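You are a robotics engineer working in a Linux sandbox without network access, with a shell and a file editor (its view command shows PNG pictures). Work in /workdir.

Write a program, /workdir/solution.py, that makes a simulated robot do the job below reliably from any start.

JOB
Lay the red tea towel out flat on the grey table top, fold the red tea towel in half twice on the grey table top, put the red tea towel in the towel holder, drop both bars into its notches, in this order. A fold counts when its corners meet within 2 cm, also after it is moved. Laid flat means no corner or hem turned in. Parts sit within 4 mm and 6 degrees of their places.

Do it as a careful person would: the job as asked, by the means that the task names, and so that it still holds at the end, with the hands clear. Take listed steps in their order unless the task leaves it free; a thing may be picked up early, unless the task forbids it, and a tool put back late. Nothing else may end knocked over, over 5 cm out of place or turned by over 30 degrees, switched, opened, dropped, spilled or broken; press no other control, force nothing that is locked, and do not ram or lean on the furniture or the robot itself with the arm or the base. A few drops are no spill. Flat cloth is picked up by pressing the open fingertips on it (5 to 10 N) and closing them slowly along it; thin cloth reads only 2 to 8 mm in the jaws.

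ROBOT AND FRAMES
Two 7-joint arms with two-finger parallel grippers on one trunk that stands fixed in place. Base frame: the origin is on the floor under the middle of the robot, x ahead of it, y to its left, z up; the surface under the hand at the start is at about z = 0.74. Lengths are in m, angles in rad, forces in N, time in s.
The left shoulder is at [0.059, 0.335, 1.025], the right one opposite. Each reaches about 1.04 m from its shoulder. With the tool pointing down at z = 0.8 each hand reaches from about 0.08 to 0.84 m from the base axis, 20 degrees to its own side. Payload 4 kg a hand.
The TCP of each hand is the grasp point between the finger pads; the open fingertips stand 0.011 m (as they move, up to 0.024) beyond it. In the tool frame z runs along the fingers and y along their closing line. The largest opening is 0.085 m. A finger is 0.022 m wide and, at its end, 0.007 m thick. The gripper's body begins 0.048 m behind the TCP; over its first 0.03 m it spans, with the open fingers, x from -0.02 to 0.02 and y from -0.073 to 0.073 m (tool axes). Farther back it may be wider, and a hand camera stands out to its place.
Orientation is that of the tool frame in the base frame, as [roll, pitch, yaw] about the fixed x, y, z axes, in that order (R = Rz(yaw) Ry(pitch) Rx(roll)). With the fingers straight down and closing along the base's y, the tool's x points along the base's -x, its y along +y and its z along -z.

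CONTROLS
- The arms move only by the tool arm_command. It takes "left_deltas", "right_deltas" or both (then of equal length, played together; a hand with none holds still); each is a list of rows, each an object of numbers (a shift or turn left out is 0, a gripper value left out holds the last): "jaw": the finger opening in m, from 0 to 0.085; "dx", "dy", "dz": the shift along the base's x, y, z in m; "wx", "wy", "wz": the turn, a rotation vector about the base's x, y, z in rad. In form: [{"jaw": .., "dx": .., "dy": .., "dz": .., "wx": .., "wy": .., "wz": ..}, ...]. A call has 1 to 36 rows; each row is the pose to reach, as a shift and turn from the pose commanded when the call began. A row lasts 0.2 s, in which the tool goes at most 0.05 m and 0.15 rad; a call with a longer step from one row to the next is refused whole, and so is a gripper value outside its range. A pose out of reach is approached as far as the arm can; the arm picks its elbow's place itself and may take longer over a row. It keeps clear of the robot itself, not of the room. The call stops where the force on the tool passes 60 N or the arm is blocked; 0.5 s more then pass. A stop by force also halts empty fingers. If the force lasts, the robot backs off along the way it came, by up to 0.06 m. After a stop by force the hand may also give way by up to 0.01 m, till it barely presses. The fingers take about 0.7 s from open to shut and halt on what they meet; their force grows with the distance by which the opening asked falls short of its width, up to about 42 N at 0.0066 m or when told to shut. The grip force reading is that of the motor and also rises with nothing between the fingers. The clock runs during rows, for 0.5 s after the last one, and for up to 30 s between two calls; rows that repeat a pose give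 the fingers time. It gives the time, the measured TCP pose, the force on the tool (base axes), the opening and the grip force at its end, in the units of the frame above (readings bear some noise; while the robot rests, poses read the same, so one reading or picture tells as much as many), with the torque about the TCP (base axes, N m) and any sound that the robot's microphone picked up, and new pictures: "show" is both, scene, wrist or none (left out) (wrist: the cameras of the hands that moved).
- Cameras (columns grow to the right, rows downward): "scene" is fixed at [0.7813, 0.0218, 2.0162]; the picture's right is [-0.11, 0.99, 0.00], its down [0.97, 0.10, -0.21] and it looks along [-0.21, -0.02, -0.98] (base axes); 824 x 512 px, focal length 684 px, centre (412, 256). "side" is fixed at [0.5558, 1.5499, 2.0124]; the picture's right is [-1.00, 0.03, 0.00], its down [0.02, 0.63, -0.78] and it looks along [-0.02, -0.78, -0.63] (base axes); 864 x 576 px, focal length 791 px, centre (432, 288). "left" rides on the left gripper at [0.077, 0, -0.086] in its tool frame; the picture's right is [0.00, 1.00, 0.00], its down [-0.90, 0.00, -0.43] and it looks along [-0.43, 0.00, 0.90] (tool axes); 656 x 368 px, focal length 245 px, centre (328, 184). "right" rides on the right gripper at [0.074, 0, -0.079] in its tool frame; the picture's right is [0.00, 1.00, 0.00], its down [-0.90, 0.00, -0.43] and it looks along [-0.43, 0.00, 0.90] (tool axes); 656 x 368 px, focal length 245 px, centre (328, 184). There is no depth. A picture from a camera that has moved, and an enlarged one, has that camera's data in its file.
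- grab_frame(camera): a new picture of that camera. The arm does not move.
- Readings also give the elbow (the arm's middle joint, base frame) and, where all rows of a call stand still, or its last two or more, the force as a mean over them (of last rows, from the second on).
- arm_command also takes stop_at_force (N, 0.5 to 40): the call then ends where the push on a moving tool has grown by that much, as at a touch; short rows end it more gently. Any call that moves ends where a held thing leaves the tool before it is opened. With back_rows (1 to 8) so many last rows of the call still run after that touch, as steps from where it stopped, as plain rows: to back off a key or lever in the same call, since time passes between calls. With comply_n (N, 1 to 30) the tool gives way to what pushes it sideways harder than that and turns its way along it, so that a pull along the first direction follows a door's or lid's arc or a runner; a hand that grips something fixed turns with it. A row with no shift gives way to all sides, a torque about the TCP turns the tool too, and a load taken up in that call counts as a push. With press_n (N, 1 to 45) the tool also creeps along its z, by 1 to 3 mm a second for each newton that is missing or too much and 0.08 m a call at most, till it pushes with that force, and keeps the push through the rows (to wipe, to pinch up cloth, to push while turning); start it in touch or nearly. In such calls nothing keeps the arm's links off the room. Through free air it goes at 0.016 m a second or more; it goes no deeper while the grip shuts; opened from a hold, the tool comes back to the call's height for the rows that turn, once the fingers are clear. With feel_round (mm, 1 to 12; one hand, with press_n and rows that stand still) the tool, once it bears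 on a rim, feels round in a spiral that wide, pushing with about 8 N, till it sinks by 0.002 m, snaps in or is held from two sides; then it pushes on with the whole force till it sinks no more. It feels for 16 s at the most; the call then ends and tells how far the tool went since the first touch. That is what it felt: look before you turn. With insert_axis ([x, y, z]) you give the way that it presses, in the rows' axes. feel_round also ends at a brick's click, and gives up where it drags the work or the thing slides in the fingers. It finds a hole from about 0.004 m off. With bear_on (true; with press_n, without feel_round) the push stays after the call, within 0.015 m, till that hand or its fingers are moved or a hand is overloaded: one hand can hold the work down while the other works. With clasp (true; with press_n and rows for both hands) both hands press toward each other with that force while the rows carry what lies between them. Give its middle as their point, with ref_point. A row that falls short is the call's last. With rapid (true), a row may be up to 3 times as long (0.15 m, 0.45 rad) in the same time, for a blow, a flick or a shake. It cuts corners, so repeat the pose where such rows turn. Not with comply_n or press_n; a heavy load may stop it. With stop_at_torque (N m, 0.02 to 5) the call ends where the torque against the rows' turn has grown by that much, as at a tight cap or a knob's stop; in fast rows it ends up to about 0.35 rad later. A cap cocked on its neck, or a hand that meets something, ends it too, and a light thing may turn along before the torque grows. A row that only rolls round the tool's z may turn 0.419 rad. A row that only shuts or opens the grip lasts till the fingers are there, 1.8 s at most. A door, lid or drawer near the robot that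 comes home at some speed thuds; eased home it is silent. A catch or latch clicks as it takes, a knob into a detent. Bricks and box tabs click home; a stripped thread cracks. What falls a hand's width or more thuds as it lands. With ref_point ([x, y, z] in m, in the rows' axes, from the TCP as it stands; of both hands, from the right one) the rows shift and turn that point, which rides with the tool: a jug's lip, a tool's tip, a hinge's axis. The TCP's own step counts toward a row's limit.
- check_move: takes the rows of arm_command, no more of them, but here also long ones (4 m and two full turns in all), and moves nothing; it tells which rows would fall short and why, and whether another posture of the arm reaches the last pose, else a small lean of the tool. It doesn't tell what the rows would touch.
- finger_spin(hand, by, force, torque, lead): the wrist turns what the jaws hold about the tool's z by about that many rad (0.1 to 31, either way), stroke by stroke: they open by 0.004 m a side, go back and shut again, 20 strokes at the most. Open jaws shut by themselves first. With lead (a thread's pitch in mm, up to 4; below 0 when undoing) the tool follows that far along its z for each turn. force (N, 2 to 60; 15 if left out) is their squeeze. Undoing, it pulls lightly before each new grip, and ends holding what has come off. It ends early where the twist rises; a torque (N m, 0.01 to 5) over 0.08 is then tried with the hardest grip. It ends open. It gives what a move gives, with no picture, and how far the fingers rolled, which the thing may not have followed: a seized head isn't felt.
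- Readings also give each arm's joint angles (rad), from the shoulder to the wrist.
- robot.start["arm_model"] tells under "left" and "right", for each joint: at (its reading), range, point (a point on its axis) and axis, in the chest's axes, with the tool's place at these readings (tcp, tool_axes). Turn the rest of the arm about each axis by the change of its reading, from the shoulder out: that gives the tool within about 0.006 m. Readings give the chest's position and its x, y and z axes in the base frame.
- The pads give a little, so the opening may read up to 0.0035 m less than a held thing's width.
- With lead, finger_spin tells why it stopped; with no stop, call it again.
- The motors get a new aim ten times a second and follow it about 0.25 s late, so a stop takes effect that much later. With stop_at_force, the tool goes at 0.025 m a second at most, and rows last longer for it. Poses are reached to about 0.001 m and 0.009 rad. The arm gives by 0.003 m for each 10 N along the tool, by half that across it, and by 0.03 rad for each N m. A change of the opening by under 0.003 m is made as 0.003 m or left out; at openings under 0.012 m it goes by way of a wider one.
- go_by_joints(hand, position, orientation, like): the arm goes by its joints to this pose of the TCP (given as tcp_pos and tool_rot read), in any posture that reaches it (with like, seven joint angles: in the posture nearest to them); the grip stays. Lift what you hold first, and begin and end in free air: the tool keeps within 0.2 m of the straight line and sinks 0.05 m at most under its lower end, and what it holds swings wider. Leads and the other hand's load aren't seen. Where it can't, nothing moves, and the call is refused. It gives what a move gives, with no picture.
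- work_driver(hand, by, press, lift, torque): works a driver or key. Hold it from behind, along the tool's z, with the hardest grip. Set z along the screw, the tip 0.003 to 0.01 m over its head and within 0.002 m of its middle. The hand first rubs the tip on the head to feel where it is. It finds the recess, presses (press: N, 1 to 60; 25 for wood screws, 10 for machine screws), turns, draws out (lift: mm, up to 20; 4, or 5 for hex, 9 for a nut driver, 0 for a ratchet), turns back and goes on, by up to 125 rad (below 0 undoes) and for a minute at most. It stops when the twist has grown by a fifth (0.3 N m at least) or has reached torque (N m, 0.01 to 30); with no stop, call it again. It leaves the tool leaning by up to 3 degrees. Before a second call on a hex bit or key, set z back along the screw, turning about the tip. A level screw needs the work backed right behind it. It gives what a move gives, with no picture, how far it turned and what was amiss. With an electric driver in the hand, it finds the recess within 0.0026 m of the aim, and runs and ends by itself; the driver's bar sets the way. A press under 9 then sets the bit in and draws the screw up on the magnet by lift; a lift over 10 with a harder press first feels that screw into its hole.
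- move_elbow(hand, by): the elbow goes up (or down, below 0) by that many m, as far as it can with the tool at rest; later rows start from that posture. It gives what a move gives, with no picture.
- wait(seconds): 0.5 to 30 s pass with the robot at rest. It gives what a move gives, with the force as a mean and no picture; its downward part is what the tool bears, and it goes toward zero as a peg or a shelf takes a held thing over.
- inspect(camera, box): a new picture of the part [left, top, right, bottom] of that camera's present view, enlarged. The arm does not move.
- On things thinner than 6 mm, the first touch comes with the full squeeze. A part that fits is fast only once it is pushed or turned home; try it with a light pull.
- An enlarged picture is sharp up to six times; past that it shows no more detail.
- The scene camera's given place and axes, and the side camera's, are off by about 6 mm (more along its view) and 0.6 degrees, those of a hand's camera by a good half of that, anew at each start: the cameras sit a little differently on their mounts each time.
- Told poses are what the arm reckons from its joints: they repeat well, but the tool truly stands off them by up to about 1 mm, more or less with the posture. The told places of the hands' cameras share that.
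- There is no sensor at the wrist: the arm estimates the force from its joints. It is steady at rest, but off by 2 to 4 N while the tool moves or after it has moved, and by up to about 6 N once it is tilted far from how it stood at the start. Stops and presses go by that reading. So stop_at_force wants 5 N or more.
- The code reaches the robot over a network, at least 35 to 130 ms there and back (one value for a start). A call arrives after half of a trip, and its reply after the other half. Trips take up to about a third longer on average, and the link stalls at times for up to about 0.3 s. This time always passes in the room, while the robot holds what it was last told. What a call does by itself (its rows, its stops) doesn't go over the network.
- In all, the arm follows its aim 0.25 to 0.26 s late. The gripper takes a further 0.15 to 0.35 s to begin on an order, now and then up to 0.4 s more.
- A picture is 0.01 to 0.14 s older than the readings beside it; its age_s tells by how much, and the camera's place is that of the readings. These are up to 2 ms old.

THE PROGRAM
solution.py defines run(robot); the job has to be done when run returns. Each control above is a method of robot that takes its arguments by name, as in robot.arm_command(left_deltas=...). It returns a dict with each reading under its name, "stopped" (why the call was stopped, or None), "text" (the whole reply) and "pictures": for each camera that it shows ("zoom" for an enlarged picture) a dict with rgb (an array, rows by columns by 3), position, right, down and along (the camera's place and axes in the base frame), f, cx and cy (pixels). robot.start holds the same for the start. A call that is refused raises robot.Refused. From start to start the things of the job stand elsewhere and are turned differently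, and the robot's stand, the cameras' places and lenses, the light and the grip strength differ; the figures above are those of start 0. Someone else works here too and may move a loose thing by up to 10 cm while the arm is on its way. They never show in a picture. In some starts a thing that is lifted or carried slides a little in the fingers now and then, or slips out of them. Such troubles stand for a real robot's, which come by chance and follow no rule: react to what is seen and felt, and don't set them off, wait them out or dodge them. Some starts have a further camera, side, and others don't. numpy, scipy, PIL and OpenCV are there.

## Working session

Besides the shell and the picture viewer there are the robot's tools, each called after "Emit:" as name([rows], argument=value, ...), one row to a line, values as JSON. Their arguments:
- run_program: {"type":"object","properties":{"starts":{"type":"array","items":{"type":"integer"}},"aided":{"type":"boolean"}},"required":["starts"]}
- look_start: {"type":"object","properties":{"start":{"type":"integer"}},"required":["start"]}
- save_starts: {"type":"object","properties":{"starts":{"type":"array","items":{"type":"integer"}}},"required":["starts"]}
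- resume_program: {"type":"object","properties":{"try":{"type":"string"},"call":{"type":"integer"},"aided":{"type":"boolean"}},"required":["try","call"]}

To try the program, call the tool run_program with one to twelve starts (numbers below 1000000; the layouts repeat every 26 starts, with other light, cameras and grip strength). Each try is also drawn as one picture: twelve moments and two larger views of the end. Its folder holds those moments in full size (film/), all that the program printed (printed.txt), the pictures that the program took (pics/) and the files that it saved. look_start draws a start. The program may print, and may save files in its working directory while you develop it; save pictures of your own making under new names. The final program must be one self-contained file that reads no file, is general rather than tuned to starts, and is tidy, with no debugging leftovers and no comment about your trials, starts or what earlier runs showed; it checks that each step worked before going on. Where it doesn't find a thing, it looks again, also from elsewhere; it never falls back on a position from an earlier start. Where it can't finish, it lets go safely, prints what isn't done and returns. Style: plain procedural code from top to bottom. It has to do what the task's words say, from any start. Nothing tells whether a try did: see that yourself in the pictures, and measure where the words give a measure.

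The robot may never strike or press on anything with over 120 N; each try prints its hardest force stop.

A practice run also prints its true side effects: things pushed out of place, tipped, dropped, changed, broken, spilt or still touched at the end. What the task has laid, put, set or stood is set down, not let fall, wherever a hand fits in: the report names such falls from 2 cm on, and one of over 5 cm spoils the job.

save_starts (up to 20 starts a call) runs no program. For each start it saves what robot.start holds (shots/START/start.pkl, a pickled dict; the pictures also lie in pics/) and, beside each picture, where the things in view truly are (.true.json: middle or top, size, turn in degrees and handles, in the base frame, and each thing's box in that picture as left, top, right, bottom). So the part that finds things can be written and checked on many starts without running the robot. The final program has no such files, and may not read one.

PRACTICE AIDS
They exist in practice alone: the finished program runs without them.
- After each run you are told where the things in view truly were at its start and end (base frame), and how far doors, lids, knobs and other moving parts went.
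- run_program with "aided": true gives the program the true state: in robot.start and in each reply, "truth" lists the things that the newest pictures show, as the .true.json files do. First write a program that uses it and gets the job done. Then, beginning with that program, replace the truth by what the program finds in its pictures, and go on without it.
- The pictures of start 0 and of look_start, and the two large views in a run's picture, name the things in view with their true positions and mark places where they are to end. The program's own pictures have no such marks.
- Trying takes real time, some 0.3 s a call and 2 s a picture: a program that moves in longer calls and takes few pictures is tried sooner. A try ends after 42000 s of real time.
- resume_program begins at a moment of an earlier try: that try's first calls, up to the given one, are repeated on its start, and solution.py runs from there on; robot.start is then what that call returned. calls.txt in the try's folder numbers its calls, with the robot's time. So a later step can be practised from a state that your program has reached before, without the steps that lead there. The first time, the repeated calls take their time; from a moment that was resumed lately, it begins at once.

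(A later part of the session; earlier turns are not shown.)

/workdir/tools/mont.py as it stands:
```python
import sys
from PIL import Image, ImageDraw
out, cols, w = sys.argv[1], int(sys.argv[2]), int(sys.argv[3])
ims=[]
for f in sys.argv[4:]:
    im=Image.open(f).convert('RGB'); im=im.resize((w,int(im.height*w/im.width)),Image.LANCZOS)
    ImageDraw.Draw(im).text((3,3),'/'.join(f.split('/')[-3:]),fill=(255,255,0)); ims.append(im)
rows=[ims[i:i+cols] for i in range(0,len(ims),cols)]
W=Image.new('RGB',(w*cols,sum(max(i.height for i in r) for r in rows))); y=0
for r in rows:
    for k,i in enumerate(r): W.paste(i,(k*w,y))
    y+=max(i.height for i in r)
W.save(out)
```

```bash
cd /workdir; for s in 0 1 6; do echo == $s; cat runs/023_start$s/log.txt | cut -c1-250; done
```

```text
== 0
holder [0.508, -0.262, 0.0, 0.0] False None [([0.518, -0.274, 0.77], -90.0, 0)]
holder [0.51, -0.264, 0.0, 0.0] False None [([0.518, -0.274, 0.77], -90.0, 0)]
holder [0.508, -0.266, 0.0, 0.0] [0.5105, -0.2743, -0.0024, -0.0178] ('holder', 112, 112, 3e-05) [([0.518, -0.274, 0.77], -90.0, 0)]
mount [-0.0, 0.001, -0.019, 0.0, 0.0, 0.0]
holder [0.516, -0.276, 0.0, 0.0] [0.5181, -0.2735, -0.0022, 0.0001] ('holder', 112, 112, 2e-05) [([0.518, -0.274, 0.77], -90.0, 0)]
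seated? None ('holder', 112, 112, 2e-05)
seated? None ('holder', 112, 112, 2e-05)
bars at (-0.2, 0.0) [[0.34, -0.276, 1.571, 0.0], [0.284, -0.264, 1.466, 0.0]]
bar [0.284, -0.264, 1.466, 0.0] [0.2832, -0.263, 1.4754, 0.0006] ('bar', 43, 44, 0.0002) [([0.284, -0.263, 0.751], -5.0, 0), ([0.341, -0.274, 0.751], -180.0, 0)]
plan 4.617 3.1394 0.0 0.3
[_gripped] t=25.5 real=50 l:[0.451, 0.458, 1.04] y-0 w=0.0851 F=[1.2, -0.4, -0.1] r:[0.283, -0.264, 0.746] y265 w=0.0145 F=[-0.3, -0.5, 0.8]
[_lifted] t=27.1 real=54 l:[0.451, 0.458, 1.04] y-0 w=0.0851 F=[1.3, -0.1, -0.1] r:[0.283, -0.265, 0.846] y265 w=0.0145 F=[-1.0, -0.4, -0.5]
holder [0.52, -0.276, 0.0, 0.0] [0.5181, -0.2735, -0.0039, 0.0002] ('holder', 88, 112, 2e-05) [([0.518, -0.274, 0.77], -90.0, 0)]
[([0.517, -0.344, 0.818], -91.0, 0), ([0.341, -0.274, 0.751], -180.0, 0)]
   off right 0.0048 stopped in row 8 (right hand): the force on the tool changed by as much as was asked; the commanded pose now lies on the row's line, as far along as the tool got []
[_lowered] t=37.7 real=76 l:[0.451, 0.458, 1.04] y-0 w=0.0851 F=[-0.1, 0.1, 1.7] r:[0.516, -0.343, 0.788] y180 w=0.0145 F=[-1.2, 0.4, -1.3]
shift 0.0 high 0.0048
holder [0.52, -0.276, 0.0, 0.0] [0.5182, -0.2735, -0.0019, -0.0] ('holder', 112, 112, 1e-05) [([0.518, -0.274, 0.77], -90.0, 0)]
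seated? None ('holder', 112, 112, 1e-05)
seated? None ('holder', 112, 112, 1e-05)
bars at (-0.2, 0.0) [[0.34, -0.276, 1.571, 0.0]]
bar [0.344, -0.272, 1.571, 0.02] [0.3404, -0.2736, 1.5657, 0.0005] ('bar', 44, 44, 3e-05) [([0.517, -0.344, 0.793], -90.0, 0), ([0.341, -0.274, 0.751], -180.0, 0)]
plan 4.7073 3.1397 0.0 0.0
[_gripped] t=55.7 real=107 l:[0.451, 0.458, 1.04] y-0 w=0.0851 F=[1.0, -0.4, 1.2] r:[0.341, -0.274, 0.744] y269 w=0.0145 F=[-1.7, -1.2, -1.4]
[_lifted] t=57.3 real=110 l:[0.451, 0.458, 1.04] y-0 w=0.0851 F=[0.0, -0.4, 0.7] r:[0.34, -0.274, 0.843] y270 w=0.0145 F=[0.2, 0.4, -2.1]
holder [0.52, -0.276, 0.0, 0.0] [0.5182, -0.2736, -0.0023, -0.0001] ('holder', 94, 112, 1e-05) [([0.518, -0.274, 0.77], -90.0, 0)]
[([0.517, -0.344, 0.793], -90.0, 0), ([0.519, -0.345, 0.819], 90.0, 0)]
   off right 0.0268 stopped in row 3 (right hand): the force on the tool changed by as much as was asked; the commanded pose now lies on the row's line, as far along as the tool got []
[_lowered] t=66.8 real=130 l:[0.451, 0.458, 1.04] y-0 w=0.0851 F=[0.7, -0.3, 0.5] r:[0.518, -0.343, 0.808] y180 w=0.0145 F=[-1.9, 0.3, 0.0]
shift 0.0 high 0.0268
   off right 0.0267 stopped in row 4 (right hand): the force on the tool changed by as much as was asked; the commanded pose now lies on the row's line, as far along as the tool got []
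[_lowered] t=69.9 real=136 l:[0.451, 0.458, 1.04] y-0 w=0.0851 F=[0.7, -0.1, 1.0] r:[0.515, -0.344, 0.808] y180 w=0.0145 F=[-0.7, 0.5, -1.7]
shift 0.003 high 0.0267
   off right 0.0266 stopped in row 4 (right hand): the force on the tool changed by as much as was asked; the commanded pose now lies on the row's line, as far along as the tool got []
[_lowered] t=72.9 real=143 l:[0.451, 0.458, 1.04] y-0 w=0.0851 F=[0.1, -0.1, 1.1] r:[0.521, -0.344, 0.808] y180 w=0.0145 F=[-0.8, 0.7, -0.6]
shift -0.003 high 0.0266
   off right 0.0268 stopped in row 4 (right hand): the force on the tool changed by as much as was asked; the commanded pose now lies on the row's line, as far along as the tool got []
[_lowered] t=75.9 real=149 l:[0.451, 0.458, 1.04] y-0 w=0.0851 F=[0.7, -0.6, 1.0] r:[0.512, -0.344, 0.808] y180 w=0.0145 F=[0.7, 0.4, -0.6]
shift 0.006 high 0.0268
   off right 0.0267 stopped in row 4 (right hand): the force on the tool changed by as much as was asked; the commanded pose now lies on the row's line, as far along as the tool got []
[_lowered] t=79.0 real=156 l:[0.451, 0.458, 1.04] y-0 w=0.0851 F=[0.7, 0.2, 0.6] r:[0.525, -0.343, 0.808] y180 w=0.0145 F=[-0.2, 1.4, -0.8]
shift -0.006 high 0.0267
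   off right 0.0264 stopped in row 4 (right hand): the force on the tool changed by as much as was asked; the commanded pose now lies on the row's line, as far along as the tool got []
[_lowered] t=82.0 real=162 l:[0.451, 0.458, 1.04] y-0 w=0.0851 F=[0.7, -0.5, 0.5] r:[0.509, -0.344, 0.807] y180 w=0.0145 F=[-0.7, -0.4, 0.2]
shift 0.01 high 0.0264
   off right 0.0266 stopped in row 4 (right hand): the force on the tool changed by as much as was asked; the commanded pose now lies on the row's line, as far along as the tool got []
[_lowered] t=85.1 real=169 l:[0.451, 0.458, 1.04] y-0 w=0.0851 F=[1.0, -0.3, -0.1] r:[0.529, -0.343, 0.808] y180 w=0.0145 F=[1.0, -0.1, -1.9]
shift -0.01 high 0.0266
   off right 0.0008 stopped in row 10 (right hand): the force on the tool changed by as much as was asked; the commanded pose now lies on the row's line, as far along as the tool got []
holder [0.52, -0.276, 0.0, 0.0] [0.5182, -0.2738, -0.0025, -0.0001] ('holder', 112, 112, 1e-05) [([0.518, -0.274, 0.77], -90.0, 0)]
seated? None ('holder', 112, 112, 1e-05)
seated? None ('holder', 112, 112, 1e-05)
bars at (-0.2, 0.0) [[0.34, -0.276, 1.571, 0.0]]
bar [0.344, -0.268, 1.571, 0.02] False ('holder', 112, 112, 1e-05) [([0.518, -0.344, 0.793], -90.0, 0), ([0.341, -0.273, 0.751], 180.0, 0)]
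bar [0.344, -0.272, 1.571, 0.02] [0.3405, -0.2724, 1.5647, 0.0005] ('bar', 44, 44, 2e-05) [([0.518, -0.344, 0.793], -90.0, 0), ([0.341, -0.273, 0.751], 180.0, 0)]
plan 4.7063 3.1391 0.0 0.0
[_gripped] t=115.7 real=224 l:[0.451, 0.458, 1.04] y-0 w=0.0851 F=[0.2, 0.1, -0.2] r:[0.341, -0.272, 0.743] y270 w=0.0149 F=[-0.2, 0.9, -1.4]
[_lifted] t=117.3 real=227 l:[0.451, 0.458, 1.04] y-0 w=0.0851 F=[0.2, -0.4, -0.8] r:[0.341, -0.272, 0.844] y270 w=0.0145 F=[-1.0, -1.0, -1.6]
holder [0.52, -0.276, 0.0, 0.0] [0.518, -0.2737, -0.0022, 0.0003] ('holder', 93, 112, 1e-05) [([0.518, -0.274, 0.77], -90.0, 0)]
[([0.518, -0.344, 0.793], -90.0, 0), ([0.518, -0.344, 0.819], 89.0, 0)]
   off right 0.0258 stopped in row 4 (right hand): the force on the tool changed by as much as was asked; the commanded pose now lies on the row's line, as far along as the tool got []
[_lowered] t=126.9 real=249 l:[0.451, 0.458, 1.04] y-0 w=0.0851 F=[0.1, -0.3, 0.2] r:[0.518, -0.344, 0.807] y179 w=0.0145 F=[0.0, -0.6, -0.6]
shift 0.0 high 0.0258
   off right 0.0257 stopped in row 4 (right hand): the force on the tool changed by as much as was asked; the commanded pose now lies on the row's line, as far along as the tool got []
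[_lowered] t=129.9 real=256 l:[0.451, 0.458, 1.04] y-0 w=0.0851 F=[0.1, -0.3, -0.2] r:[0.515, -0.344, 0.807] y180 w=0.0145 F=[0.7, -1.0, -1.3]
shift 0.003 high 0.0257
   off right 0.0259 stopped in row 4 (right hand): the force on the tool changed by as much as was asked; the commanded pose now lies on the row's line, as far along as the tool got []
[_lowered] t=132.9 real=263 l:[0.451, 0.458, 1.04] y-0 w=0.0851 F=[0.2, 0.0, 0.1] r:[0.522, -0.343, 0.807] y180 w=0.0145 F=[-1.2, 0.0, -0.6]
shift -0.003 high 0.0259
   off right 0.0258 stopped in row 4 (right hand): the force on the tool changed by as much as was asked; the commanded pose now lies on the row's line, as far along as the tool got []
[_lowered] t=135.8 real=270 l:[0.451, 0.458, 1.04] y-0 w=0.0851 F=[-0.2, -0.2, -0.4] r:[0.512, -0.343, 0.807] y180 w=0.0145 F=[-0.3, 0.7, -0.3]
shift 0.006 high 0.0258
   off right 0.0257 stopped in row 4 (right hand): the force on the tool changed by as much as was asked; the commanded pose now lies on the row's line, as far along as the tool got []
[_lowered] t=138.8 real=280 l:[0.451, 0.458, 1.04] y-0 w=0.0851 F=[0.1, -0.2, -0.1] r:[0.523, -0.344, 0.807] y180 w=0.0145 F=[-0.7, -0.4, 0.2]
shift -0.006 high 0.0257
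   off right 0.0256 stopped in row 4 (right hand): the force on the tool changed by as much as was asked; the commanded pose now lies on the row's line, as far along as the tool got []
[_lowered] t=142.0 real=289 l:[0.451, 0.458, 1.04] y-0 w=0.0851 F=[-0.1, -0.6, 0.4] r:[0.508, -0.343, 0.807] y179 w=0.0145 F=[0.6, -0.1, -0.7]
shift 0.01 high 0.0256
   off right 0.0257 stopped in row 4 (right hand): the force on the tool changed by as much as was asked; the commanded pose now lies on the row's line, as far along as the tool got []
[_lowered] t=145.0 real=297 l:[0.451, 0.458, 1.04] y-0 w=0.0851 F=[0.1, 0.1, 0.7] r:[0.528, -0.344, 0.807] y180 w=0.0145 F=[-0.8, 1.9, -0.5]
shift -0.01 high 0.0257
holder [0.52, -0.276, 0.0, 0.0] [0.5181, -0.2738, -0.0018, 0.0002] ('holder', 112, 112, 2e-05) [([0.518, -0.274, 0.77], -90.0, 0)]
seated? None ('holder', 112, 112, 2e-05)
seated? None ('holder', 112, 112, 2e-05)
bars at (-0.2, 0.0) [[0.34, -0.276, 1.571, 0.0]]
bar [0.34, -0.276, 1.571, 0.0] [0.3411, -0.2723, 1.5591, 0.0005] ('bar', 44, 44, 1e-05) [([0.518, -0.344, 0.793], -90.0, 0), ([0.341, -0.272, 0.751], 180.0, 0)]
plan 4.7007 3.1398 0.0 0.0
[_gripped] t=172.5 real=344 l:[0.451, 0.458, 1.04] y-0 w=0.0851 F=[0.2, -1.2, -0.9] r:[0.341, -0.272, 0.743] y269 w=0.0145 F=[0.0, -0.1, -1.8]
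[_lifted] t=174.2 real=348 l:[0.451, 0.458, 1.04] y-0 w=0.0851 F=[0.3, -1.4, 0.2] r:[0.342, -0.272, 0.844] y269 w=0.0145 F=[0.4, 0.9, -1.4]
holder [0.52, -0.276, 0.0, 0.0] [0.5184, -0.2739, -0.0022, 0.0] ('holder', 93, 112, 1e-05) [([0.518, -0.274, 0.77], -90.0, 0)]
[([0.518, -0.344, 0.793], -90.0, 0), ([0.518, -0.345, 0.819], 90.0, 0)]
   off right 0.0261 stopped in row 3 (right hand): the force on the tool changed by as much as was asked; the commanded pose now lies on the row's line, as far along as the tool got []
[_lowered] t=183.8 real=366 l:[0.451, 0.458, 1.04] y-0 w=0.0851 F=[0.6, -1.0, -0.5] r:[0.519, -0.344, 0.807] y180 w=0.0145 F=[-0.7, 0.3, -1.4]
shift 0.0 high 0.0261
   off right 0.026 stopped in row 3 (right hand): the force on the tool changed by as much as was asked; the commanded pose now lies on the row's line, as far along as the tool got []
[_lowered] t=186.7 real=372 l:[0.451, 0.458, 1.04] y-0 w=0.0851 F=[0.6, -1.3, -0.4] r:[0.516, -0.345, 0.807] y180 w=0.0145 F=[-2.3, 1.1, -0.3]
shift 0.003 high 0.026
   off right 0.026 stopped in row 4 (right hand): the force on the tool changed by as much as was asked; the commanded pose now lies on the row's line, as far along as the tool got []
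[_lowered] t=189.7 real=378 l:[0.451, 0.458, 1.04] y-0 w=0.0851 F=[0.7, -1.2, -0.7] r:[0.521, -0.344, 0.807] y180 w=0.0145 F=[-0.7, 0.5, -1.1]
shift -0.003 high 0.026
   off right 0.026 stopped in row 4 (right hand): the force on the tool changed by as much as was asked; the commanded pose now lies on the row's line, as far along as the tool got []
[_lowered] t=192.8 real=386 l:[0.451, 0.458, 1.04] y-0 w=0.0851 F=[0.3, -1.1, -0.7] r:[0.513, -0.344, 0.807] y179 w=0.0145 F=[0.1, 1.6, -2.3]
shift 0.006 high 0.026
   off right 0.0258 stopped in row 4 (right hand): the force on the tool changed by as much as was asked; the commanded pose now lies on the row's line, as far along as the tool got []
[_lowered] t=195.8 real=395 l:[0.451, 0.458, 1.04] y-0 w=0.0851 F=[-0.2, -0.7, -1.0] r:[0.524, -0.344, 0.807] y180 w=0.0145 F=[-1.4, -0.4, -0.8]
shift -0.006 high 0.0258
   off right 0.026 stopped in row 4 (right hand): the force on the tool changed by as much as was asked; the commanded pose now lies on the row's line, as far along as the tool got []
[_lowered] t=198.9 real=405 l:[0.451, 0.458, 1.04] y-0 w=0.0851 F=[-0.1, -0.4, -0.6] r:[0.508, -0.344, 0.807] y180 w=0.0145 F=[-1.5, -0.9, -1.1]
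shift 0.01 high 0.026
   off right 0.0261 stopped in row 4 (right hand): the force on the tool changed by as much as was asked; the commanded pose now lies on the row's line, as far along as the tool got []
[_lowered] t=201.9 real=417 l:[0.451, 0.458, 1.04] y-0 w=0.0851 F=[-0.1, -0.6, -0.4] r:[0.529, -0.344, 0.807] y180 w=0.0145 F=[-1.4, -0.8, 0.1]
shift -0.01 high 0.0261
holder [0.52, -0.276, 0.0, 0.0] [0.5181, -0.2736, -0.0022, -0.0001] ('holder', 112, 112, 2e-05) [([0.518, -0.274, 0.77], -90.0, 0)]
seated? None ('holder', 112, 112, 2e-05)
seated? None ('holder', 112, 112, 2e-05)
bars at (-0.2, 0.0) [[0.34, -0.276, 1.571, 0.0]]
bar [0.34, -0.276, 1.571, 0.0] [0.3415, -0.2725, 1.5519, 0.0007] ('bar', 44, 44, 6e-05) [([0.518, -0.344, 0.793], -90.0, 0), ([0.342, -0.273, 0.751], 179.0, 0)]
plan 4.6935 3.1394 0.0 0.0
[_gripped] t=229.3 real=468 l:[0.451, 0.458, 1.04] y-0 w=0.0851 F=[0.6, -1.7, 0.7] r:[0.341, -0.273, 0.743] y269 w=0.0145 F=[-0.4, -0.9, 3.2]
[_lifted] t=230.9 real=472 l:[0.451, 0.458, 1.04] y-0 w=0.0851 F=[0.4, -0.9, 0.7] r:[0.341, -0.272, 0.843] y269 w=0.0145 F=[-0.8, 1.4, -2.7]
holder [0.52, -0.276, 0.0, 0.0] [0.5184, -0.2738, -0.0025, -0.0] ('holder', 94, 112, 3e-05) [([0.518, -0.274, 0.77], -90.0, 0)]
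[([0.518, -0.344, 0.793], -90.0, 0), ([0.519, -0.345, 0.818], 90.0, 0)]
   off right 0.0262 stopped in row 4 (right hand): the force on the tool changed by as much as was asked; the commanded pose now lies on the row's line, as far along as the tool got []
[_lowered] t=240.6 real=495 l:[0.451, 0.458, 1.04] y-0 w=0.0851 F=[1.2, -0.4, 0.0] r:[0.518, -0.343, 0.807] y180 w=0.0145 F=[-0.6, 0.0, 2.5]
shift 0.0 high 0.0262
   off right 0.0265 stopped in row 3 (right hand): the force on the tool changed by as much as was asked; the commanded pose now lies on the row's line, as far along as the tool got []
[_lowered] t=243.7 real=502 l:[0.451, 0.458, 1.04] y-0 w=0.0851 F=[0.7, -0.6, 0.2] r:[0.515, -0.344, 0.808] y180 w=0.0145 F=[-0.7, 0.9, -0.6]
shift 0.003 high 0.0265
   off right 0.0263 stopped in row 4 (right hand): the force on the tool changed by as much as was asked; the commanded pose now lies on the row's line, as far along as the tool got []
[_lowered] t=246.8 real=509 l:[0.451, 0.458, 1.04] y-0 w=0.0851 F=[0.9, -0.7, 0.3] r:[0.522, -0.344, 0.807] y180 w=0.0145 F=[-2.6, -0.4, 0.4]
shift -0.003 high 0.0263
   off right 0.0261 stopped in row 3 (right hand): the force on the tool changed by as much as was asked; the commanded pose now lies on the row's line, as far along as the tool got []
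[_lowered] t=249.7 real=516 l:[0.451, 0.458, 1.04] y-0 w=0.0851 F=[0.9, -0.1, 0.8] r:[0.512, -0.343, 0.807] y180 w=0.0145 F=[-1.1, -1.3, 1.8]
shift 0.006 high 0.0261
   off right 0.026 stopped in row 4 (right hand): the force on the tool changed by as much as was asked; the commanded pose now lies on the row's line, as far along as the tool got []
[_lowered] t=252.7 real=523 l:[0.451, 0.458, 1.04] y-0 w=0.0851 F=[0.7, -0.8, 0.7] r:[0.525, -0.344, 0.807] y180 w=0.0145 F=[-0.6, 0.3, -0.7]
shift -0.006 high 0.026
   off right 0.0261 stopped in row 4 (right hand): the force on the tool changed by as much as was asked; the commanded pose now lies on the row's line, as far along as the tool got []
< truncated lines 141-658 >
...force on the tool changed by as much as was asked; the commanded pose now lies on the row's line, as far along as the tool got []
[_lowered] t=227.7 real=441 l:[0.451, 0.458, 1.039] y-0 w=0.0853 F=[-0.2, 1.4, -0.6] r:[0.707, -0.344, 0.808] y180 w=0.0143 F=[-0.2, -0.7, -0.4]
shift 0.01 high 0.0267
   off right 0.0267 stopped in row 4 (right hand): the force on the tool changed by as much as was asked; the commanded pose now lies on the row's line, as far along as the tool got []
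[_lowered] t=230.7 real=448 l:[0.451, 0.458, 1.039] y-0 w=0.0853 F=[0.6, 1.4, -1.0] r:[0.729, -0.344, 0.808] y180 w=0.0143 F=[-0.1, -0.3, 1.4]
shift -0.01 high 0.0266
holder [0.72, -0.276, 0.0, 0.0] [0.7179, -0.2744, -0.006, -0.0003] ('holder', 112, 112, 1e-05) [([0.718, -0.274, 0.77], -90.0, 0)]
seated? None ('holder', 112, 112, 1e-05)
seated? None ('holder', 112, 112, 1e-05)
bars at (-0.2, 0.0) [[0.476, -0.244, 1.571, 0.0]]
bar [0.48, -0.24, 1.571, 0.02] False ('holder', 112, 112, 1e-05) [([0.717, -0.344, 0.793], -90.0, 0), ([0.476, -0.242, 0.751], -179.0, 0)]
bar [0.476, -0.248, 1.571, 0.0] [0.4751, -0.2427, 1.5775, 0.0007] ('bar', 44, 44, 0.00024) [([0.717, -0.344, 0.793], -90.0, 0), ([0.476, -0.242, 0.751], -179.0, 0)]
plan 1.5775 3.1356 0.0 0.0
[_gripped] t=259.8 real=504 l:[0.451, 0.458, 1.039] y-0 w=0.0853 F=[0.9, 0.7, -1.7] r:[0.475, -0.242, 0.743] y90 w=0.0148 F=[0.1, 0.0, 0.1]
[_lifted] t=261.5 real=507 l:[0.451, 0.458, 1.039] y-0 w=0.0853 F=[0.2, 1.2, -1.9] r:[0.475, -0.243, 0.843] y91 w=0.0148 F=[1.5, -1.7, -1.9]
holder [0.72, -0.276, 0.0, 0.0] [0.7179, -0.2741, -0.006, -0.0001] ('holder', 92, 112, 1e-05) [([0.718, -0.274, 0.77], -90.0, 0)]
[([0.717, -0.344, 0.793], -90.0, 0), ([0.717, -0.345, 0.818], -90.0, 0)]
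   off right 0.0266 stopped in row 4 (right hand): the force on the tool changed by as much as was asked; the commanded pose now lies on the row's line, as far along as the tool got []
[_lowered] t=271.1 real=531 l:[0.451, 0.458, 1.039] y-0 w=0.0853 F=[0.2, 2.7, -1.0] r:[0.717, -0.345, 0.808] y180 w=0.0143 F=[0.9, -0.4, 0.0]
shift 0.0 high 0.0266
   off right 0.0267 stopped in row 4 (right hand): the force on the tool changed by as much as was asked; the commanded pose now lies on the row's line, as far along as the tool got []
[_lowered] t=274.1 real=539 l:[0.451, 0.458, 1.039] y-0 w=0.0853 F=[0.4, 2.6, -1.2] r:[0.716, -0.344, 0.808] y179 w=0.0143 F=[1.5, 0.4, -0.2]
shift 0.003 high 0.0267
   off right 0.0266 stopped in row 4 (right hand): the force on the tool changed by as much as was asked; the commanded pose now lies on the row's line, as far along as the tool got []
[_lowered] t=277.1 real=545 l:[0.451, 0.458, 1.039] y-0 w=0.0853 F=[0.0, 2.5, -1.1] r:[0.721, -0.344, 0.808] y179 w=0.0143 F=[0.6, -1.1, 2.9]
shift -0.003 high 0.0266
   off right 0.0263 stopped in row 4 (right hand): the force on the tool changed by as much as was asked; the commanded pose now lies on the row's line, as far along as the tool got []
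[_lowered] t=280.1 real=553 l:[0.451, 0.458, 1.039] y-0 w=0.0853 F=[-0.6, 2.8, -1.6] r:[0.712, -0.344, 0.807] y180 w=0.0143 F=[2.3, 0.8, 1.5]
shift 0.006 high 0.0263
   off right 0.0263 stopped in row 4 (right hand): the force on the tool changed by as much as was asked; the commanded pose now lies on the row's line, as far along as the tool got []
[_lowered] t=283.1 real=560 l:[0.451, 0.458, 1.039] y-0 w=0.0853 F=[-1.6, 3.0, -1.3] r:[0.724, -0.344, 0.807] y180 w=0.0143 F=[0.2, -0.8, -0.4]
shift -0.006 high 0.0263
   off right 0.0264 stopped in row 4 (right hand): the force on the tool changed by as much as was asked; the commanded pose now lies on the row's line, as far along as the tool got []
[_lowered] t=286.1 real=567 l:[0.451, 0.458, 1.039] y-0 w=0.0853 F=[-1.7, 3.0, -1.1] r:[0.708, -0.344, 0.807] y180 w=0.0143 F=[1.3, 0.9, 1.8]
shift 0.01 high 0.0264
   off right 0.0263 stopped in row 4 (right hand): the force on the tool changed by as much as was asked; the commanded pose now lies on the row's line, as far along as the tool got []
[_lowered] t=289.2 real=574 l:[0.451, 0.458, 1.039] y-0 w=0.0853 F=[-2.1, 2.7, -0.9] r:[0.728, -0.344, 0.807] y179 w=0.0143 F=[-0.5, -0.5, 0.5]
shift -0.01 high 0.0263
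holder [0.72, -0.276, 0.0, 0.0] [0.7183, -0.2739, -0.006, 0.0002] ('holder', 112, 112, 1e-05) [([0.718, -0.274, 0.77], -90.0, 0)]
seated? None ('holder', 112, 112, 1e-05)
seated? None ('holder', 112, 112, 1e-05)
bars at (-0.2, 0.0) [[0.476, -0.244, 1.571, 0.0]]
bar [0.472, -0.248, 1.571, 0.0] [0.4751, -0.2424, 1.5635, 0.0006] ('bar', 44, 44, 3e-05) [([0.717, -0.344, 0.793], -90.0, 0), ([0.475, -0.242, 0.751], -180.0, 0)]
plan 4.7051 3.1356 0.0 0.0
[_gripped] t=316.4 real=622 l:[0.451, 0.458, 1.039] y-0 w=0.0853 F=[-1.0, 2.6, -1.2] r:[0.475, -0.242, 0.743] y270 w=0.0148 F=[1.1, 0.6, 1.5]
[_lifted] t=317.9 real=625 l:[0.451, 0.458, 1.039] y-0 w=0.0853 F=[-1.1, 3.0, -0.6] r:[0.475, -0.243, 0.843] y269 w=0.0143 F=[1.5, -0.4, -2.8]
holder [0.72, -0.276, 0.0, 0.0] [0.7179, -0.2741, -0.0057, -0.0003] ('holder', 92, 112, 1e-05) [([0.718, -0.274, 0.77], -90.0, 0)]
[([0.717, -0.344, 0.793], -90.0, 0), ([0.718, -0.346, 0.819], 89.0, 0)]
   off right 0.0262 stopped in row 4 (right hand): the force on the tool changed by as much as was asked; the commanded pose now lies on the row's line, as far along as the tool got []
[_lowered] t=327.8 real=649 l:[0.451, 0.458, 1.039] y-0 w=0.0853 F=[-0.8, 2.5, 0.4] r:[0.717, -0.344, 0.807] y179 w=0.0143 F=[-0.3, 1.8, -1.2]
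shift 0.0 high 0.0262
   off right 0.0264 stopped in row 4 (right hand): the force on the tool changed by as much as was asked; the commanded pose now lies on the row's line, as far along as the tool got []
[_lowered] t=330.8 real=657 l:[0.451, 0.458, 1.039] y-0 w=0.0853 F=[-1.5, 2.6, 0.3] r:[0.715, -0.344, 0.807] y180 w=0.0143 F=[2.0, -0.6, -0.8]
shift 0.003 high 0.0264
   off right 0.0259 stopped in row 4 (right hand): the force on the tool changed by as much as was asked; the commanded pose now lies on the row's line, as far along as the tool got []
[_lowered] t=333.9 real=663 l:[0.451, 0.458, 1.039] y-0 w=0.0853 F=[-1.3, 2.8, 0.3] r:[0.721, -0.344, 0.807] y180 w=0.0143 F=[-0.5, -0.4, -1.3]
shift -0.003 high 0.0259
   off right 0.0263 stopped in row 4 (right hand): the force on the tool changed by as much as was asked; the commanded pose now lies on the row's line, as far along as the tool got []
[_lowered] t=337.0 real=670 l:[0.451, 0.458, 1.039] y-0 w=0.0853 F=[-1.9, 2.7, -0.1] r:[0.712, -0.344, 0.807] y180 w=0.0143 F=[-0.7, -1.0, -1.1]
shift 0.006 high 0.0263
   off right 0.0261 stopped in row 4 (right hand): the force on the tool changed by as much as was asked; the commanded pose now lies on the row's line, as far along as the tool got []
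[_lowered] t=340.3 real=676 l:[0.451, 0.458, 1.039] y-0 w=0.0853 F=[-1.7, 2.8, -0.3] r:[0.724, -0.344, 0.807] y180 w=0.0143 F=[-0.9, -1.1, 1.3]
shift -0.006 high 0.0261
   off right 0.0261 stopped in row 4 (right hand): the force on the tool changed by as much as was asked; the commanded pose now lies on the row's line, as far along as the tool got []
[_lowered] t=343.4 real=683 l:[0.451, 0.458, 1.039] y-0 w=0.0853 F=[-0.9, 2.4, 0.4] r:[0.708, -0.344, 0.807] y180 w=0.0143 F=[2.2, -0.7, 1.0]
shift 0.01 high 0.0261
   off right 0.0261 stopped in row 4 (right hand): the force on the tool changed by as much as was asked; the commanded pose now lies on the row's line, as far along as the tool got []
[_lowered] t=346.4 real=690 l:[0.451, 0.458, 1.039] y-0 w=0.0853 F=[-0.6, 2.4, 0.0] r:[0.728, -0.344, 0.807] y180 w=0.0143 F=[0.9, -1.3, -1.3]
shift -0.01 high 0.0261
holder [0.72, -0.276, 0.0, 0.0] [0.7175, -0.2741, -0.0055, -0.0003] ('holder', 112, 112, 1e-05) [([0.718, -0.274, 0.77], -90.0, 0)]
seated? None ('holder', 112, 112, 1e-05)
seated? None ('holder', 112, 112, 1e-05)
bars at (-0.2, 0.0) [[0.476, -0.244, 1.571, 0.0]]
bar [0.476, -0.24, 1.571, 0.02] False ('holder', 112, 112, 1e-05) [([0.717, -0.344, 0.793], -90.0, 0), ([0.476, -0.242, 0.751], 180.0, 0)]
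bar [0.476, -0.24, 1.571, 0.02] [0.4752, -0.2432, 1.5569, 0.0006] ('bar', 44, 44, 0.00017) [([0.717, -0.344, 0.793], -90.0, 0), ([0.476, -0.242, 0.751], 180.0, 0)]
plan 4.6985 3.1361 0.0 0.0
[_gripped] t=375.8 real=742 l:[0.451, 0.458, 1.039] y-0 w=0.0853 F=[-0.3, 1.9, 0.0] r:[0.475, -0.243, 0.743] y269 w=0.0148 F=[-0.8, -1.1, -0.2]
[_lifted] t=377.4 real=745 l:[0.451, 0.458, 1.039] y-0 w=0.0853 F=[0.2, 1.4, 0.5] r:[0.475, -0.244, 0.844] y269 w=0.0148 F=[0.4, -0.3, -2.0]
holder [0.72, -0.276, 0.0, 0.0] [0.7179, -0.2743, -0.006, -0.0002] ('holder', 92, 112, 1e-05) [([0.718, -0.274, 0.77], -90.0, 0)]
[([0.717, -0.344, 0.793], -90.0, 0), ([0.719, -0.346, 0.819], 90.0, 0)]
   off right 0.026 stopped in row 3 (right hand): the force on the tool changed by as much as was asked; the commanded pose now lies on the row's line, as far along as the tool got []
[_lowered] t=387.7 real=765 l:[0.451, 0.458, 1.039] y-0 w=0.0853 F=[0.4, 2.1, 0.8] r:[0.718, -0.344, 0.807] y180 w=0.0143 F=[0.5, 0.0, 2.6]
shift 0.0 high 0.026
   off right 0.0259 stopped in row 4 (right hand): the force on the tool changed by as much as was asked; the commanded pose now lies on the row's line, as far along as the tool got []
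[_lowered] t=390.6 real=771 l:[0.451, 0.458, 1.039] y-0 w=0.0853 F=[0.6, 2.5, -0.1] r:[0.715, -0.345, 0.807] y180 w=0.0143 F=[0.2, -0.5, -1.1]
shift 0.003 high 0.0259
   off right 0.0258 stopped in row 4 (right hand): the force on the tool changed by as much as was asked; the commanded pose now lies on the row's line, as far along as the tool got []
[_lowered] t=393.8 real=777 l:[0.451, 0.458, 1.039] y-0 w=0.0853 F=[0.1, 1.9, 0.5] r:[0.721, -0.344, 0.807] y180 w=0.0143 F=[0.8, 0.7, 0.4]
shift -0.003 high 0.0258
   off right 0.0261 stopped in row 4 (right hand): the force on the tool changed by as much as was asked; the commanded pose now lies on the row's line, as far along as the tool got []
[_lowered] t=396.8 real=783 l:[0.451, 0.458, 1.039] y-0 w=0.0853 F=[0.2, 2.1, 0.2] r:[0.712, -0.344, 0.807] y180 w=0.0143 F=[0.8, 1.5, 0.0]
shift 0.006 high 0.0261
   off right 0.0259 stopped in row 4 (right hand): the force on the tool changed by as much as was asked; the commanded pose now lies on the row's line, as far along as the tool got []
[_lowered] t=399.8 real=788 l:[0.451, 0.458, 1.039] y-0 w=0.0853 F=[0.3, 1.5, 0.3] r:[0.725, -0.345, 0.807] y180 w=0.0143 F=[0.0, 0.6, 0.0]
shift -0.006 high 0.0259
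   off right 0.0258 stopped in row 4 (right hand): the force on the tool changed by as much as was asked; the commanded pose now lies on the row's line, as far along as the tool got []
[_lowered] t=403.1 real=795 l:[0.451, 0.458, 1.039] y-0 w=0.0853 F=[0.4, 1.4, 0.3] r:[0.707, -0.344, 0.807] y180 w=0.0143 F=[0.4, 0.2, 0.6]
shift 0.01 high 0.0258
   off right 0.0259 stopped in row 4 (right hand): the force on the tool changed by as much as was asked; the commanded pose now lies on the row's line, as far along as the tool got []
[_lowered] t=406.0 real=800 l:[0.451, 0.458, 1.039] y-0 w=0.0853 F=[0.9, 1.5, -0.4] r:[0.728, -0.344, 0.807] y180 w=0.0143 F=[-0.3, -0.8, -0.5]
shift -0.01 high 0.0259
holder [0.72, -0.276, 0.0, 0.0] [0.7179, -0.2742, -0.0056, -0.0002] ('holder', 112, 112, 1e-05) [([0.718, -0.274, 0.77], -90.0, 0)]
seated? None ('holder', 112, 112, 1e-05)
seated? None ('holder', 112, 112, 1e-05)
bars at (-0.2, 0.0) [[0.476, -0.244, 1.536, 0.0]]
bar [0.476, -0.264, 1.536, 0.0] False ('holder', 112, 112, 1e-05) [([0.718, -0.344, 0.793], -90.0, 0), ([0.477, -0.242, 0.751], 179.0, 0)]
bar [0.476, -0.244, 1.536, 0.0] [0.4763, -0.2424, 1.5482, 0.0009] ('bar', 44, 44, 7e-05) [([0.718, -0.344, 0.793], -90.0, 0), ([0.477, -0.242, 0.751], 179.0, 0)]
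plan 4.6898 3.136 0.0 0.0
[_gripped] t=436.1 real=852 l:[0.451, 0.458, 1.039] y-0 w=0.0853 F=[-0.5, 1.6, 0.0] r:[0.477, -0.242, 0.743] y269 w=0.0148 F=[0.5, 0.8, 0.6]
[_lifted] t=437.8 real=855 l:[0.451, 0.458, 1.039] y-0 w=0.0853 F=[-0.3, 1.8, -0.3] r:[0.476, -0.242, 0.844] y269 w=0.0143 F=[-0.2, 0.7, -2.2]
holder [0.72, -0.276, 0.0, 0.0] [0.718, -0.274, -0.0057, -0.0001] ('holder', 92, 112, 0.0) [([0.718, -0.274, 0.77], -90.0, 0)]
[([0.718, -0.344, 0.793], -90.0, 0), ([0.719, -0.344, 0.82], 89.0, 0)]
   off right 0.0259 stopped in row 3 (right hand): the force on the tool changed by as much as was asked; the commanded pose now lies on the row's line, as far along as the tool got []
[_lowered] t=448.0 real=880 l:[0.451, 0.458, 1.039] y-0 w=0.0853 F=[-0.7, 0.8, -0.1] r:[0.717, -0.344, 0.807] y180 w=0.0143 F=[-1.8, -1.1, 1.3]
shift 0.0 high 0.0259
   off right 0.0258 stopped in row 4 (right hand): the force on the tool changed by as much as was asked; the commanded pose now lies on the row's line, as far along as the tool got []
[_lowered] t=451.1 real=889 l:[0.451, 0.458, 1.039] y-0 w=0.0853 F=[-1.2, 1.0, -0.4] r:[0.715, -0.344, 0.807] y180 w=0.0143 F=[0.3, 0.5, 0.7]
shift 0.003 high 0.0258
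   off right 0.026 stopped in row 4 (right hand): the force on the tool changed by as much as was asked; the commanded pose now lies on the row's line, as far along as the tool got []
[_lowered] t=454.1 real=897 l:[0.451, 0.458, 1.039] y-0 w=0.0853 F=[-1.6, 0.8, -0.8] r:[0.721, -0.344, 0.807] y179 w=0.0143 F=[2.5, -0.1, 0.1]
shift -0.003 high 0.026
   off right 0.0258 stopped in row 4 (right hand): the force on the tool changed by as much as was asked; the commanded pose now lies on the row's line, as far along as the tool got []
[_lowered] t=457.1 real=905 l:[0.451, 0.458, 1.039] y-0 w=0.0853 F=[-1.5, 0.3, -1.0] r:[0.712, -0.344, 0.807] y180 w=0.0143 F=[1.5, 0.1, 0.6]
shift 0.006 high 0.0258
   off right 0.0259 stopped in row 4 (right hand): the force on the tool changed by as much as was asked; the commanded pose now lies on the row's line, as far along as the tool got []
[_lowered] t=460.0 real=912 l:[0.451, 0.458, 1.039] y-0 w=0.0853 F=[-1.3, 0.4, -1.4] r:[0.725, -0.344, 0.807] y180 w=0.0143 F=[1.9, -0.5, 1.5]
shift -0.006 high 0.0259
   off right 0.0258 stopped in row 4 (right hand): the force on the tool changed by as much as was asked; the commanded pose now lies on the row's line, as far along as the tool got []
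[_lowered] t=463.1 real=917 l:[0.451, 0.458, 1.039] y-0 w=0.0853 F=[-1.2, 0.8, -2.1] r:[0.708, -0.344, 0.807] y180 w=0.0143 F=[0.6, -1.3, -0.3]
shift 0.01 high 0.0258
   off right 0.0256 stopped in row 4 (right hand): the force on the tool changed by as much as was asked; the commanded pose now lies on the row's line, as far along as the tool got []
[_lowered] t=466.3 real=923 l:[0.451, 0.458, 1.039] y-0 w=0.0853 F=[-1.3, 1.7, -2.2] r:[0.728, -0.344, 0.807] y180 w=0.0143 F=[0.4, 1.2, 1.0]
shift -0.01 high 0.0256
TROUBLE the bars are not both in their notches
[_end] t=478.4 real=943 l:[0.451, 0.458, 1.039] y-0 w=0.0853 F=[-1.4, 2.8, -1.0] r:[0.477, -0.243, 0.879] y269 w=0.0255 F=[1.5, -0.7, -1.2]
[([0.718, -0.274, 0.77], -90.0, 0)] [([0.718, -0.344, 0.793], -90.0, 0), ([0.477, -0.242, 0.751], 179.0, 0)]
```

```bash
cd /workdir; for s in 0 1 6 9 13 17; do echo == $s; grep -v "^\[_\|   off" runs/023_start$s/log.txt | head -14 | cut -c1-170; done; ls runs/023_start0/v0*
```

```text
== 0
holder [0.508, -0.262, 0.0, 0.0] False None [([0.518, -0.274, 0.77], -90.0, 0)]
holder [0.51, -0.264, 0.0, 0.0] False None [([0.518, -0.274, 0.77], -90.0, 0)]
holder [0.508, -0.266, 0.0, 0.0] [0.5105, -0.2743, -0.0024, -0.0178] ('holder', 112, 112, 3e-05) [([0.518, -0.274, 0.77], -90.0, 0)]
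mount [-0.0, 0.001, -0.019, 0.0, 0.0, 0.0]
holder [0.516, -0.276, 0.0, 0.0] [0.5181, -0.2735, -0.0022, 0.0001] ('holder', 112, 112, 2e-05) [([0.518, -0.274, 0.77], -90.0, 0)]
seated? None ('holder', 112, 112, 2e-05)
seated? None ('holder', 112, 112, 2e-05)
bars at (-0.2, 0.0) [[0.34, -0.276, 1.571, 0.0], [0.284, -0.264, 1.466, 0.0]]
bar [0.284, -0.264, 1.466, 0.0] [0.2832, -0.263, 1.4754, 0.0006] ('bar', 43, 44, 0.0002) [([0.284, -0.263, 0.751], -5.0, 0), ([0.341, -0.274, 0.751], -180.0, 0)]
plan 4.617 3.1394 0.0 0.3
holder [0.52, -0.276, 0.0, 0.0] [0.5181, -0.2735, -0.0039, 0.0002] ('holder', 88, 112, 2e-05) [([0.518, -0.274, 0.77], -90.0, 0)]
[([0.517, -0.344, 0.818], -91.0, 0), ([0.341, -0.274, 0.751], -180.0, 0)]
shift 0.0 high 0.0048
holder [0.52, -0.276, 0.0, 0.0] [0.5182, -0.2735, -0.0019, -0.0] ('holder', 112, 112, 1e-05) [([0.518, -0.274, 0.77], -90.0, 0)]
== 1
holder [0.616, -0.726, 0.0, 0.0] [0.6179, -0.7244, 0.0032, -0.0017] ('holder', 112, 112, 1e-05) [([0.618, -0.724, 0.77], -90.0, 0)]
mount [-0.0, 0.001, -0.002, 0.0, 0.0, 0.0]
holder [0.62, -0.722, 0.0, 0.0] [0.6182, -0.7239, 0.0035, -0.0] ('holder', 112, 112, 2e-05) [([0.618, -0.724, 0.77], -90.0, 0)]
seated? None ('holder', 112, 112, 2e-05)
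seated? None ('holder', 112, 112, 2e-05)
bars at (-0.2, 0.0) [[0.384, -0.742, 1.501, 0.0], [0.456, -0.746, 1.571, 0.0]]
bar [0.388, -0.738, 1.501, 0.0] [0.3866, -0.7393, 1.5044, 0.001] ('bar', 44, 44, 5e-05) [([0.386, -0.74, 0.751], -4.0, 0), ([0.456, -0.742, 0.751], -179.0, 0)]
plan 4.646 3.1451 0.0 -0.2
holder [0.62, -0.726, 0.0, 0.0] [0.6182, -0.7238, 0.0039, 0.0] ('holder', 95, 112, 3e-05) [([0.618, -0.724, 0.77], -90.0, 0)]
[([0.618, -0.794, 0.819], -90.0, 0), ([0.456, -0.742, 0.751], -179.0, 0)]
shift 0.0 high 0.0044
holder [0.616, -0.726, 0.0, 0.0] [0.6182, -0.7242, 0.0036, 0.0001] ('holder', 112, 112, 1e-05) [([0.618, -0.724, 0.77], -90.0, 0)]
seated? None ('holder', 112, 112, 1e-05)
seated? None ('holder', 112, 112, 1e-05)
== 6
holder [0.72, -0.274, 0.0, 0.0] [0.72, -0.2711, -0.0051, -0.0047] ('holder', 112, 112, 1e-05) [([0.718, -0.274, 0.77], -90.0, 0)]
mount [0.003, 0.004, -0.004, 0.0, 0.0, 0.0]
holder [0.718, -0.277, 0.0, 0.0] [0.7179, -0.2742, -0.0057, 0.0] ('holder', 112, 112, 1e-05) [([0.718, -0.274, 0.77], -90.0, 0)]
seated? None ('holder', 112, 112, 1e-05)
seated? None ('holder', 112, 112, 1e-05)
bars at (-0.2, 0.0) [[0.5, -0.264, 1.571, 0.02], [0.556, -0.256, 1.571, 0.0]]
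bar [0.496, -0.268, 1.571, 0.0] [0.494, -0.2652, 1.5769, 0.0005] ('bar', 44, 44, 0.0002) [([0.495, -0.264, 0.751], -179.0, 0), ([0.554, -0.252, 0.751], -178.0, 0)]
plan 1.5769 3.1359 0.0 0.0
holder [0.72, -0.276, 0.0, 0.0] [0.7182, -0.2741, -0.0061, -0.0] ('holder', 93, 112, 1e-05) [([0.718, -0.274, 0.77], -90.0, 0)]
[([0.716, -0.346, 0.819], -90.0, 0), ([0.554, -0.252, 0.751], -178.0, 0)]
shift 0.0 high 0.0047
holder [0.72, -0.276, 0.0, 0.0] [0.7177, -0.2741, -0.006, -0.0001] ('holder', 112, 112, 1e-05) [([0.718, -0.274, 0.77], -90.0, 0)]
seated? None ('holder', 112, 112, 1e-05)
seated? None ('holder', 112, 112, 1e-05)
== 9
holder [0.668, -0.626, 0.0, 0.0] [0.6689, -0.6261, 0.0053, 0.004] ('holder', 112, 112, 1e-05) [([0.668, -0.624, 0.77], -90.0, 0)]
mount [-0.002, -0.0, 0.004, 0.0, 0.0, 0.0]
holder [0.667, -0.624, 0.0, 0.0] [0.6678, -0.6239, 0.005, 0.0] ('holder', 112, 112, 1e-05) [([0.668, -0.624, 0.77], -90.0, 0)]
seated? None ('holder', 112, 112, 1e-05)
seated? None ('holder', 112, 112, 1e-05)
bars at (-0.2, 0.0) [[0.426, -0.626, 1.571, 0.0], [0.494, -0.626, -1.501, 0.0]]
bar [0.426, -0.626, 1.571, 0.0] [0.4262, -0.6219, 1.5899, 0.0005] ('bar', 44, 44, 3e-05) [([0.426, -0.622, 0.751], -179.0, 0), ([0.494, -0.623, 0.751], -176.0, 0)]
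plan 1.5899 3.1466 0.0 -0.1
holder [0.67, -0.626, 0.0, 0.0] [0.6676, -0.6239, 0.0053, -0.0] ('holder', 94, 112, 2e-05) [([0.668, -0.624, 0.77], -90.0, 0)]
[([0.667, -0.693, 0.814], -90.0, 0), ([0.494, -0.623, 0.751], -176.0, 0)]
shift 0.0 high 0.0092
shift 0.003 high 0.009
shift -0.003 high 0.0117
shift 0.006 high 0.0091
== 13
holder [0.564, -0.322, 0.0, 0.0] [0.5645, -0.3229, 0.0047, -0.0018] ('holder', 112, 112, 0.00025) [([0.568, -0.324, 0.77], -90.0, 0)]
mount [0.001, -0.002, -0.003, 0.0, 0.0, 0.0]
holder [0.57, -0.325, 0.0, 0.0] [0.5681, -0.3241, 0.0048, 0.0] ('holder', 112, 112, 1e-05) [([0.568, -0.324, 0.77], -90.0, 0)]
seated? None ('holder', 112, 112, 1e-05)
seated? None ('holder', 112, 112, 1e-05)
bars at (-0.2, 0.0) [[0.402, -0.322, 1.571, 0.0], [0.334, -0.238, -1.466, 0.0]]
bar [0.334, -0.238, -1.466, 0.0] [0.3345, -0.2373, -1.4707, -0.0] ('bar', 44, 44, 0.00023) [([0.334, -0.237, 0.751], 6.0, 0), ([0.403, -0.319, 0.751], -180.0, 0)]
plan 1.6709 3.1464 0.0 0.0
again: stopped in row 5 (right hand): the held thing left the tool; the commanded pose is now the measured one
holder [0.57, -0.326, 0.0, 0.0] [0.5681, -0.3239, 0.0042, 0.0001] ('holder', 112, 112, 1e-05) [([0.568, -0.324, 0.77], -90.0, 0)]
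seated? None ('holder', 112, 112, 1e-05)
seated? None ('holder', 112, 112, 1e-05)
bars at (-0.2, 0.0) [[0.402, -0.322, 1.571, 0.0], [0.298, -0.238, -1.466, 0.0]]
bar [0.302, -0.238, -1.466, 0.02] False ('holder', 112, 112, 1e-05) [([0.301, -0.241, 0.753], -175.0, 90), ([0.403, -0.319, 0.751], -180.0, 0)]
== 17
holder [0.52, -0.578, 0.0, 0.0] [0.5188, -0.5771, -0.0027, -0.0024] ('holder', 112, 112, 1e-05) [([0.518, -0.574, 0.77], -90.0, 0)]
mount [-0.003, 0.002, -0.002, 0.0, 0.0, 0.0]
holder [0.517, -0.575, 0.0, 0.0] [0.5182, -0.5739, -0.0029, 0.0001] ('holder', 112, 112, 1e-05) [([0.518, -0.574, 0.77], -90.0, 0)]
seated? None ('holder', 112, 112, 1e-05)
seated? None ('holder', 112, 112, 1e-05)
bars at (-0.2, 0.0) [[0.316, -0.644, 1.501, 0.0], [0.264, -0.492, 1.571, 0.0]]
bar [0.268, -0.488, 1.571, 0.02] False ('holder', 112, 112, 1e-05) [([0.266, -0.495, 0.751], -179.0, 0), ([0.32, -0.611, 0.751], 176.0, 0)]
bar [0.268, -0.492, 1.571, 0.02] [0.2653, -0.4937, 1.5788, 0.0009] ('bar', 44, 44, 0.00022) [([0.266, -0.495, 0.751], -179.0, 0), ([0.32, -0.611, 0.751], 176.0, 0)]
plan 1.5788 3.1387 0.0 0.1
holder [0.52, -0.576, 0.0, 0.0] [0.518, -0.5738, -0.0031, 0.0001] ('holder', 90, 112, 3e-05) [([0.518, -0.574, 0.77], -90.0, 0)]
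[([0.518, -0.644, 0.818], -90.0, 1), ([0.32, -0.611, 0.751], 176.0, 0)]
shift 0.0 high 0.0045
holder [0.52, -0.576, 0.0, 0.0] [0.5181, -0.574, -0.0027, -0.0001] ('holder', 112, 112, 2e-05) [([0.518, -0.574, 0.77], -90.0, 0)]
seated? None ('holder', 112, 112, 2e-05)
runs/023_start0/v01_holder.jpg
runs/023_start0/v01_holder.pkl
runs/023_start0/v02_holder.jpg
runs/023_start0/v02_holder.pkl
runs/023_start0/v03_holder.jpg
runs/023_start0/v03_holder.pkl
runs/023_start0/v04_holder.jpg
runs/023_start0/v04_holder.pkl
runs/023_start0/v05_bar.jpg
runs/023_start0/v05_bar.pkl
runs/023_start0/v06_holder.jpg
runs/023_start0/v06_holder.pkl
runs/023_start0/v07_above.jpg
runs/023_start0/v08_holder.jpg
runs/023_start0/v08_holder.pkl
runs/023_start0/v09_bar.jpg
runs/023_start0/v09_bar.pkl
```

```bash
cd /workdir; python3 tools/mont.py /tmp/m.jpg 2 700 runs/023_start0/v01_*.jpg runs/023_start0/v05_*.jpg runs/023_start0/v07_*.jpg runs/023_start0/v08_*.jpg
```

```text
(no output)
```

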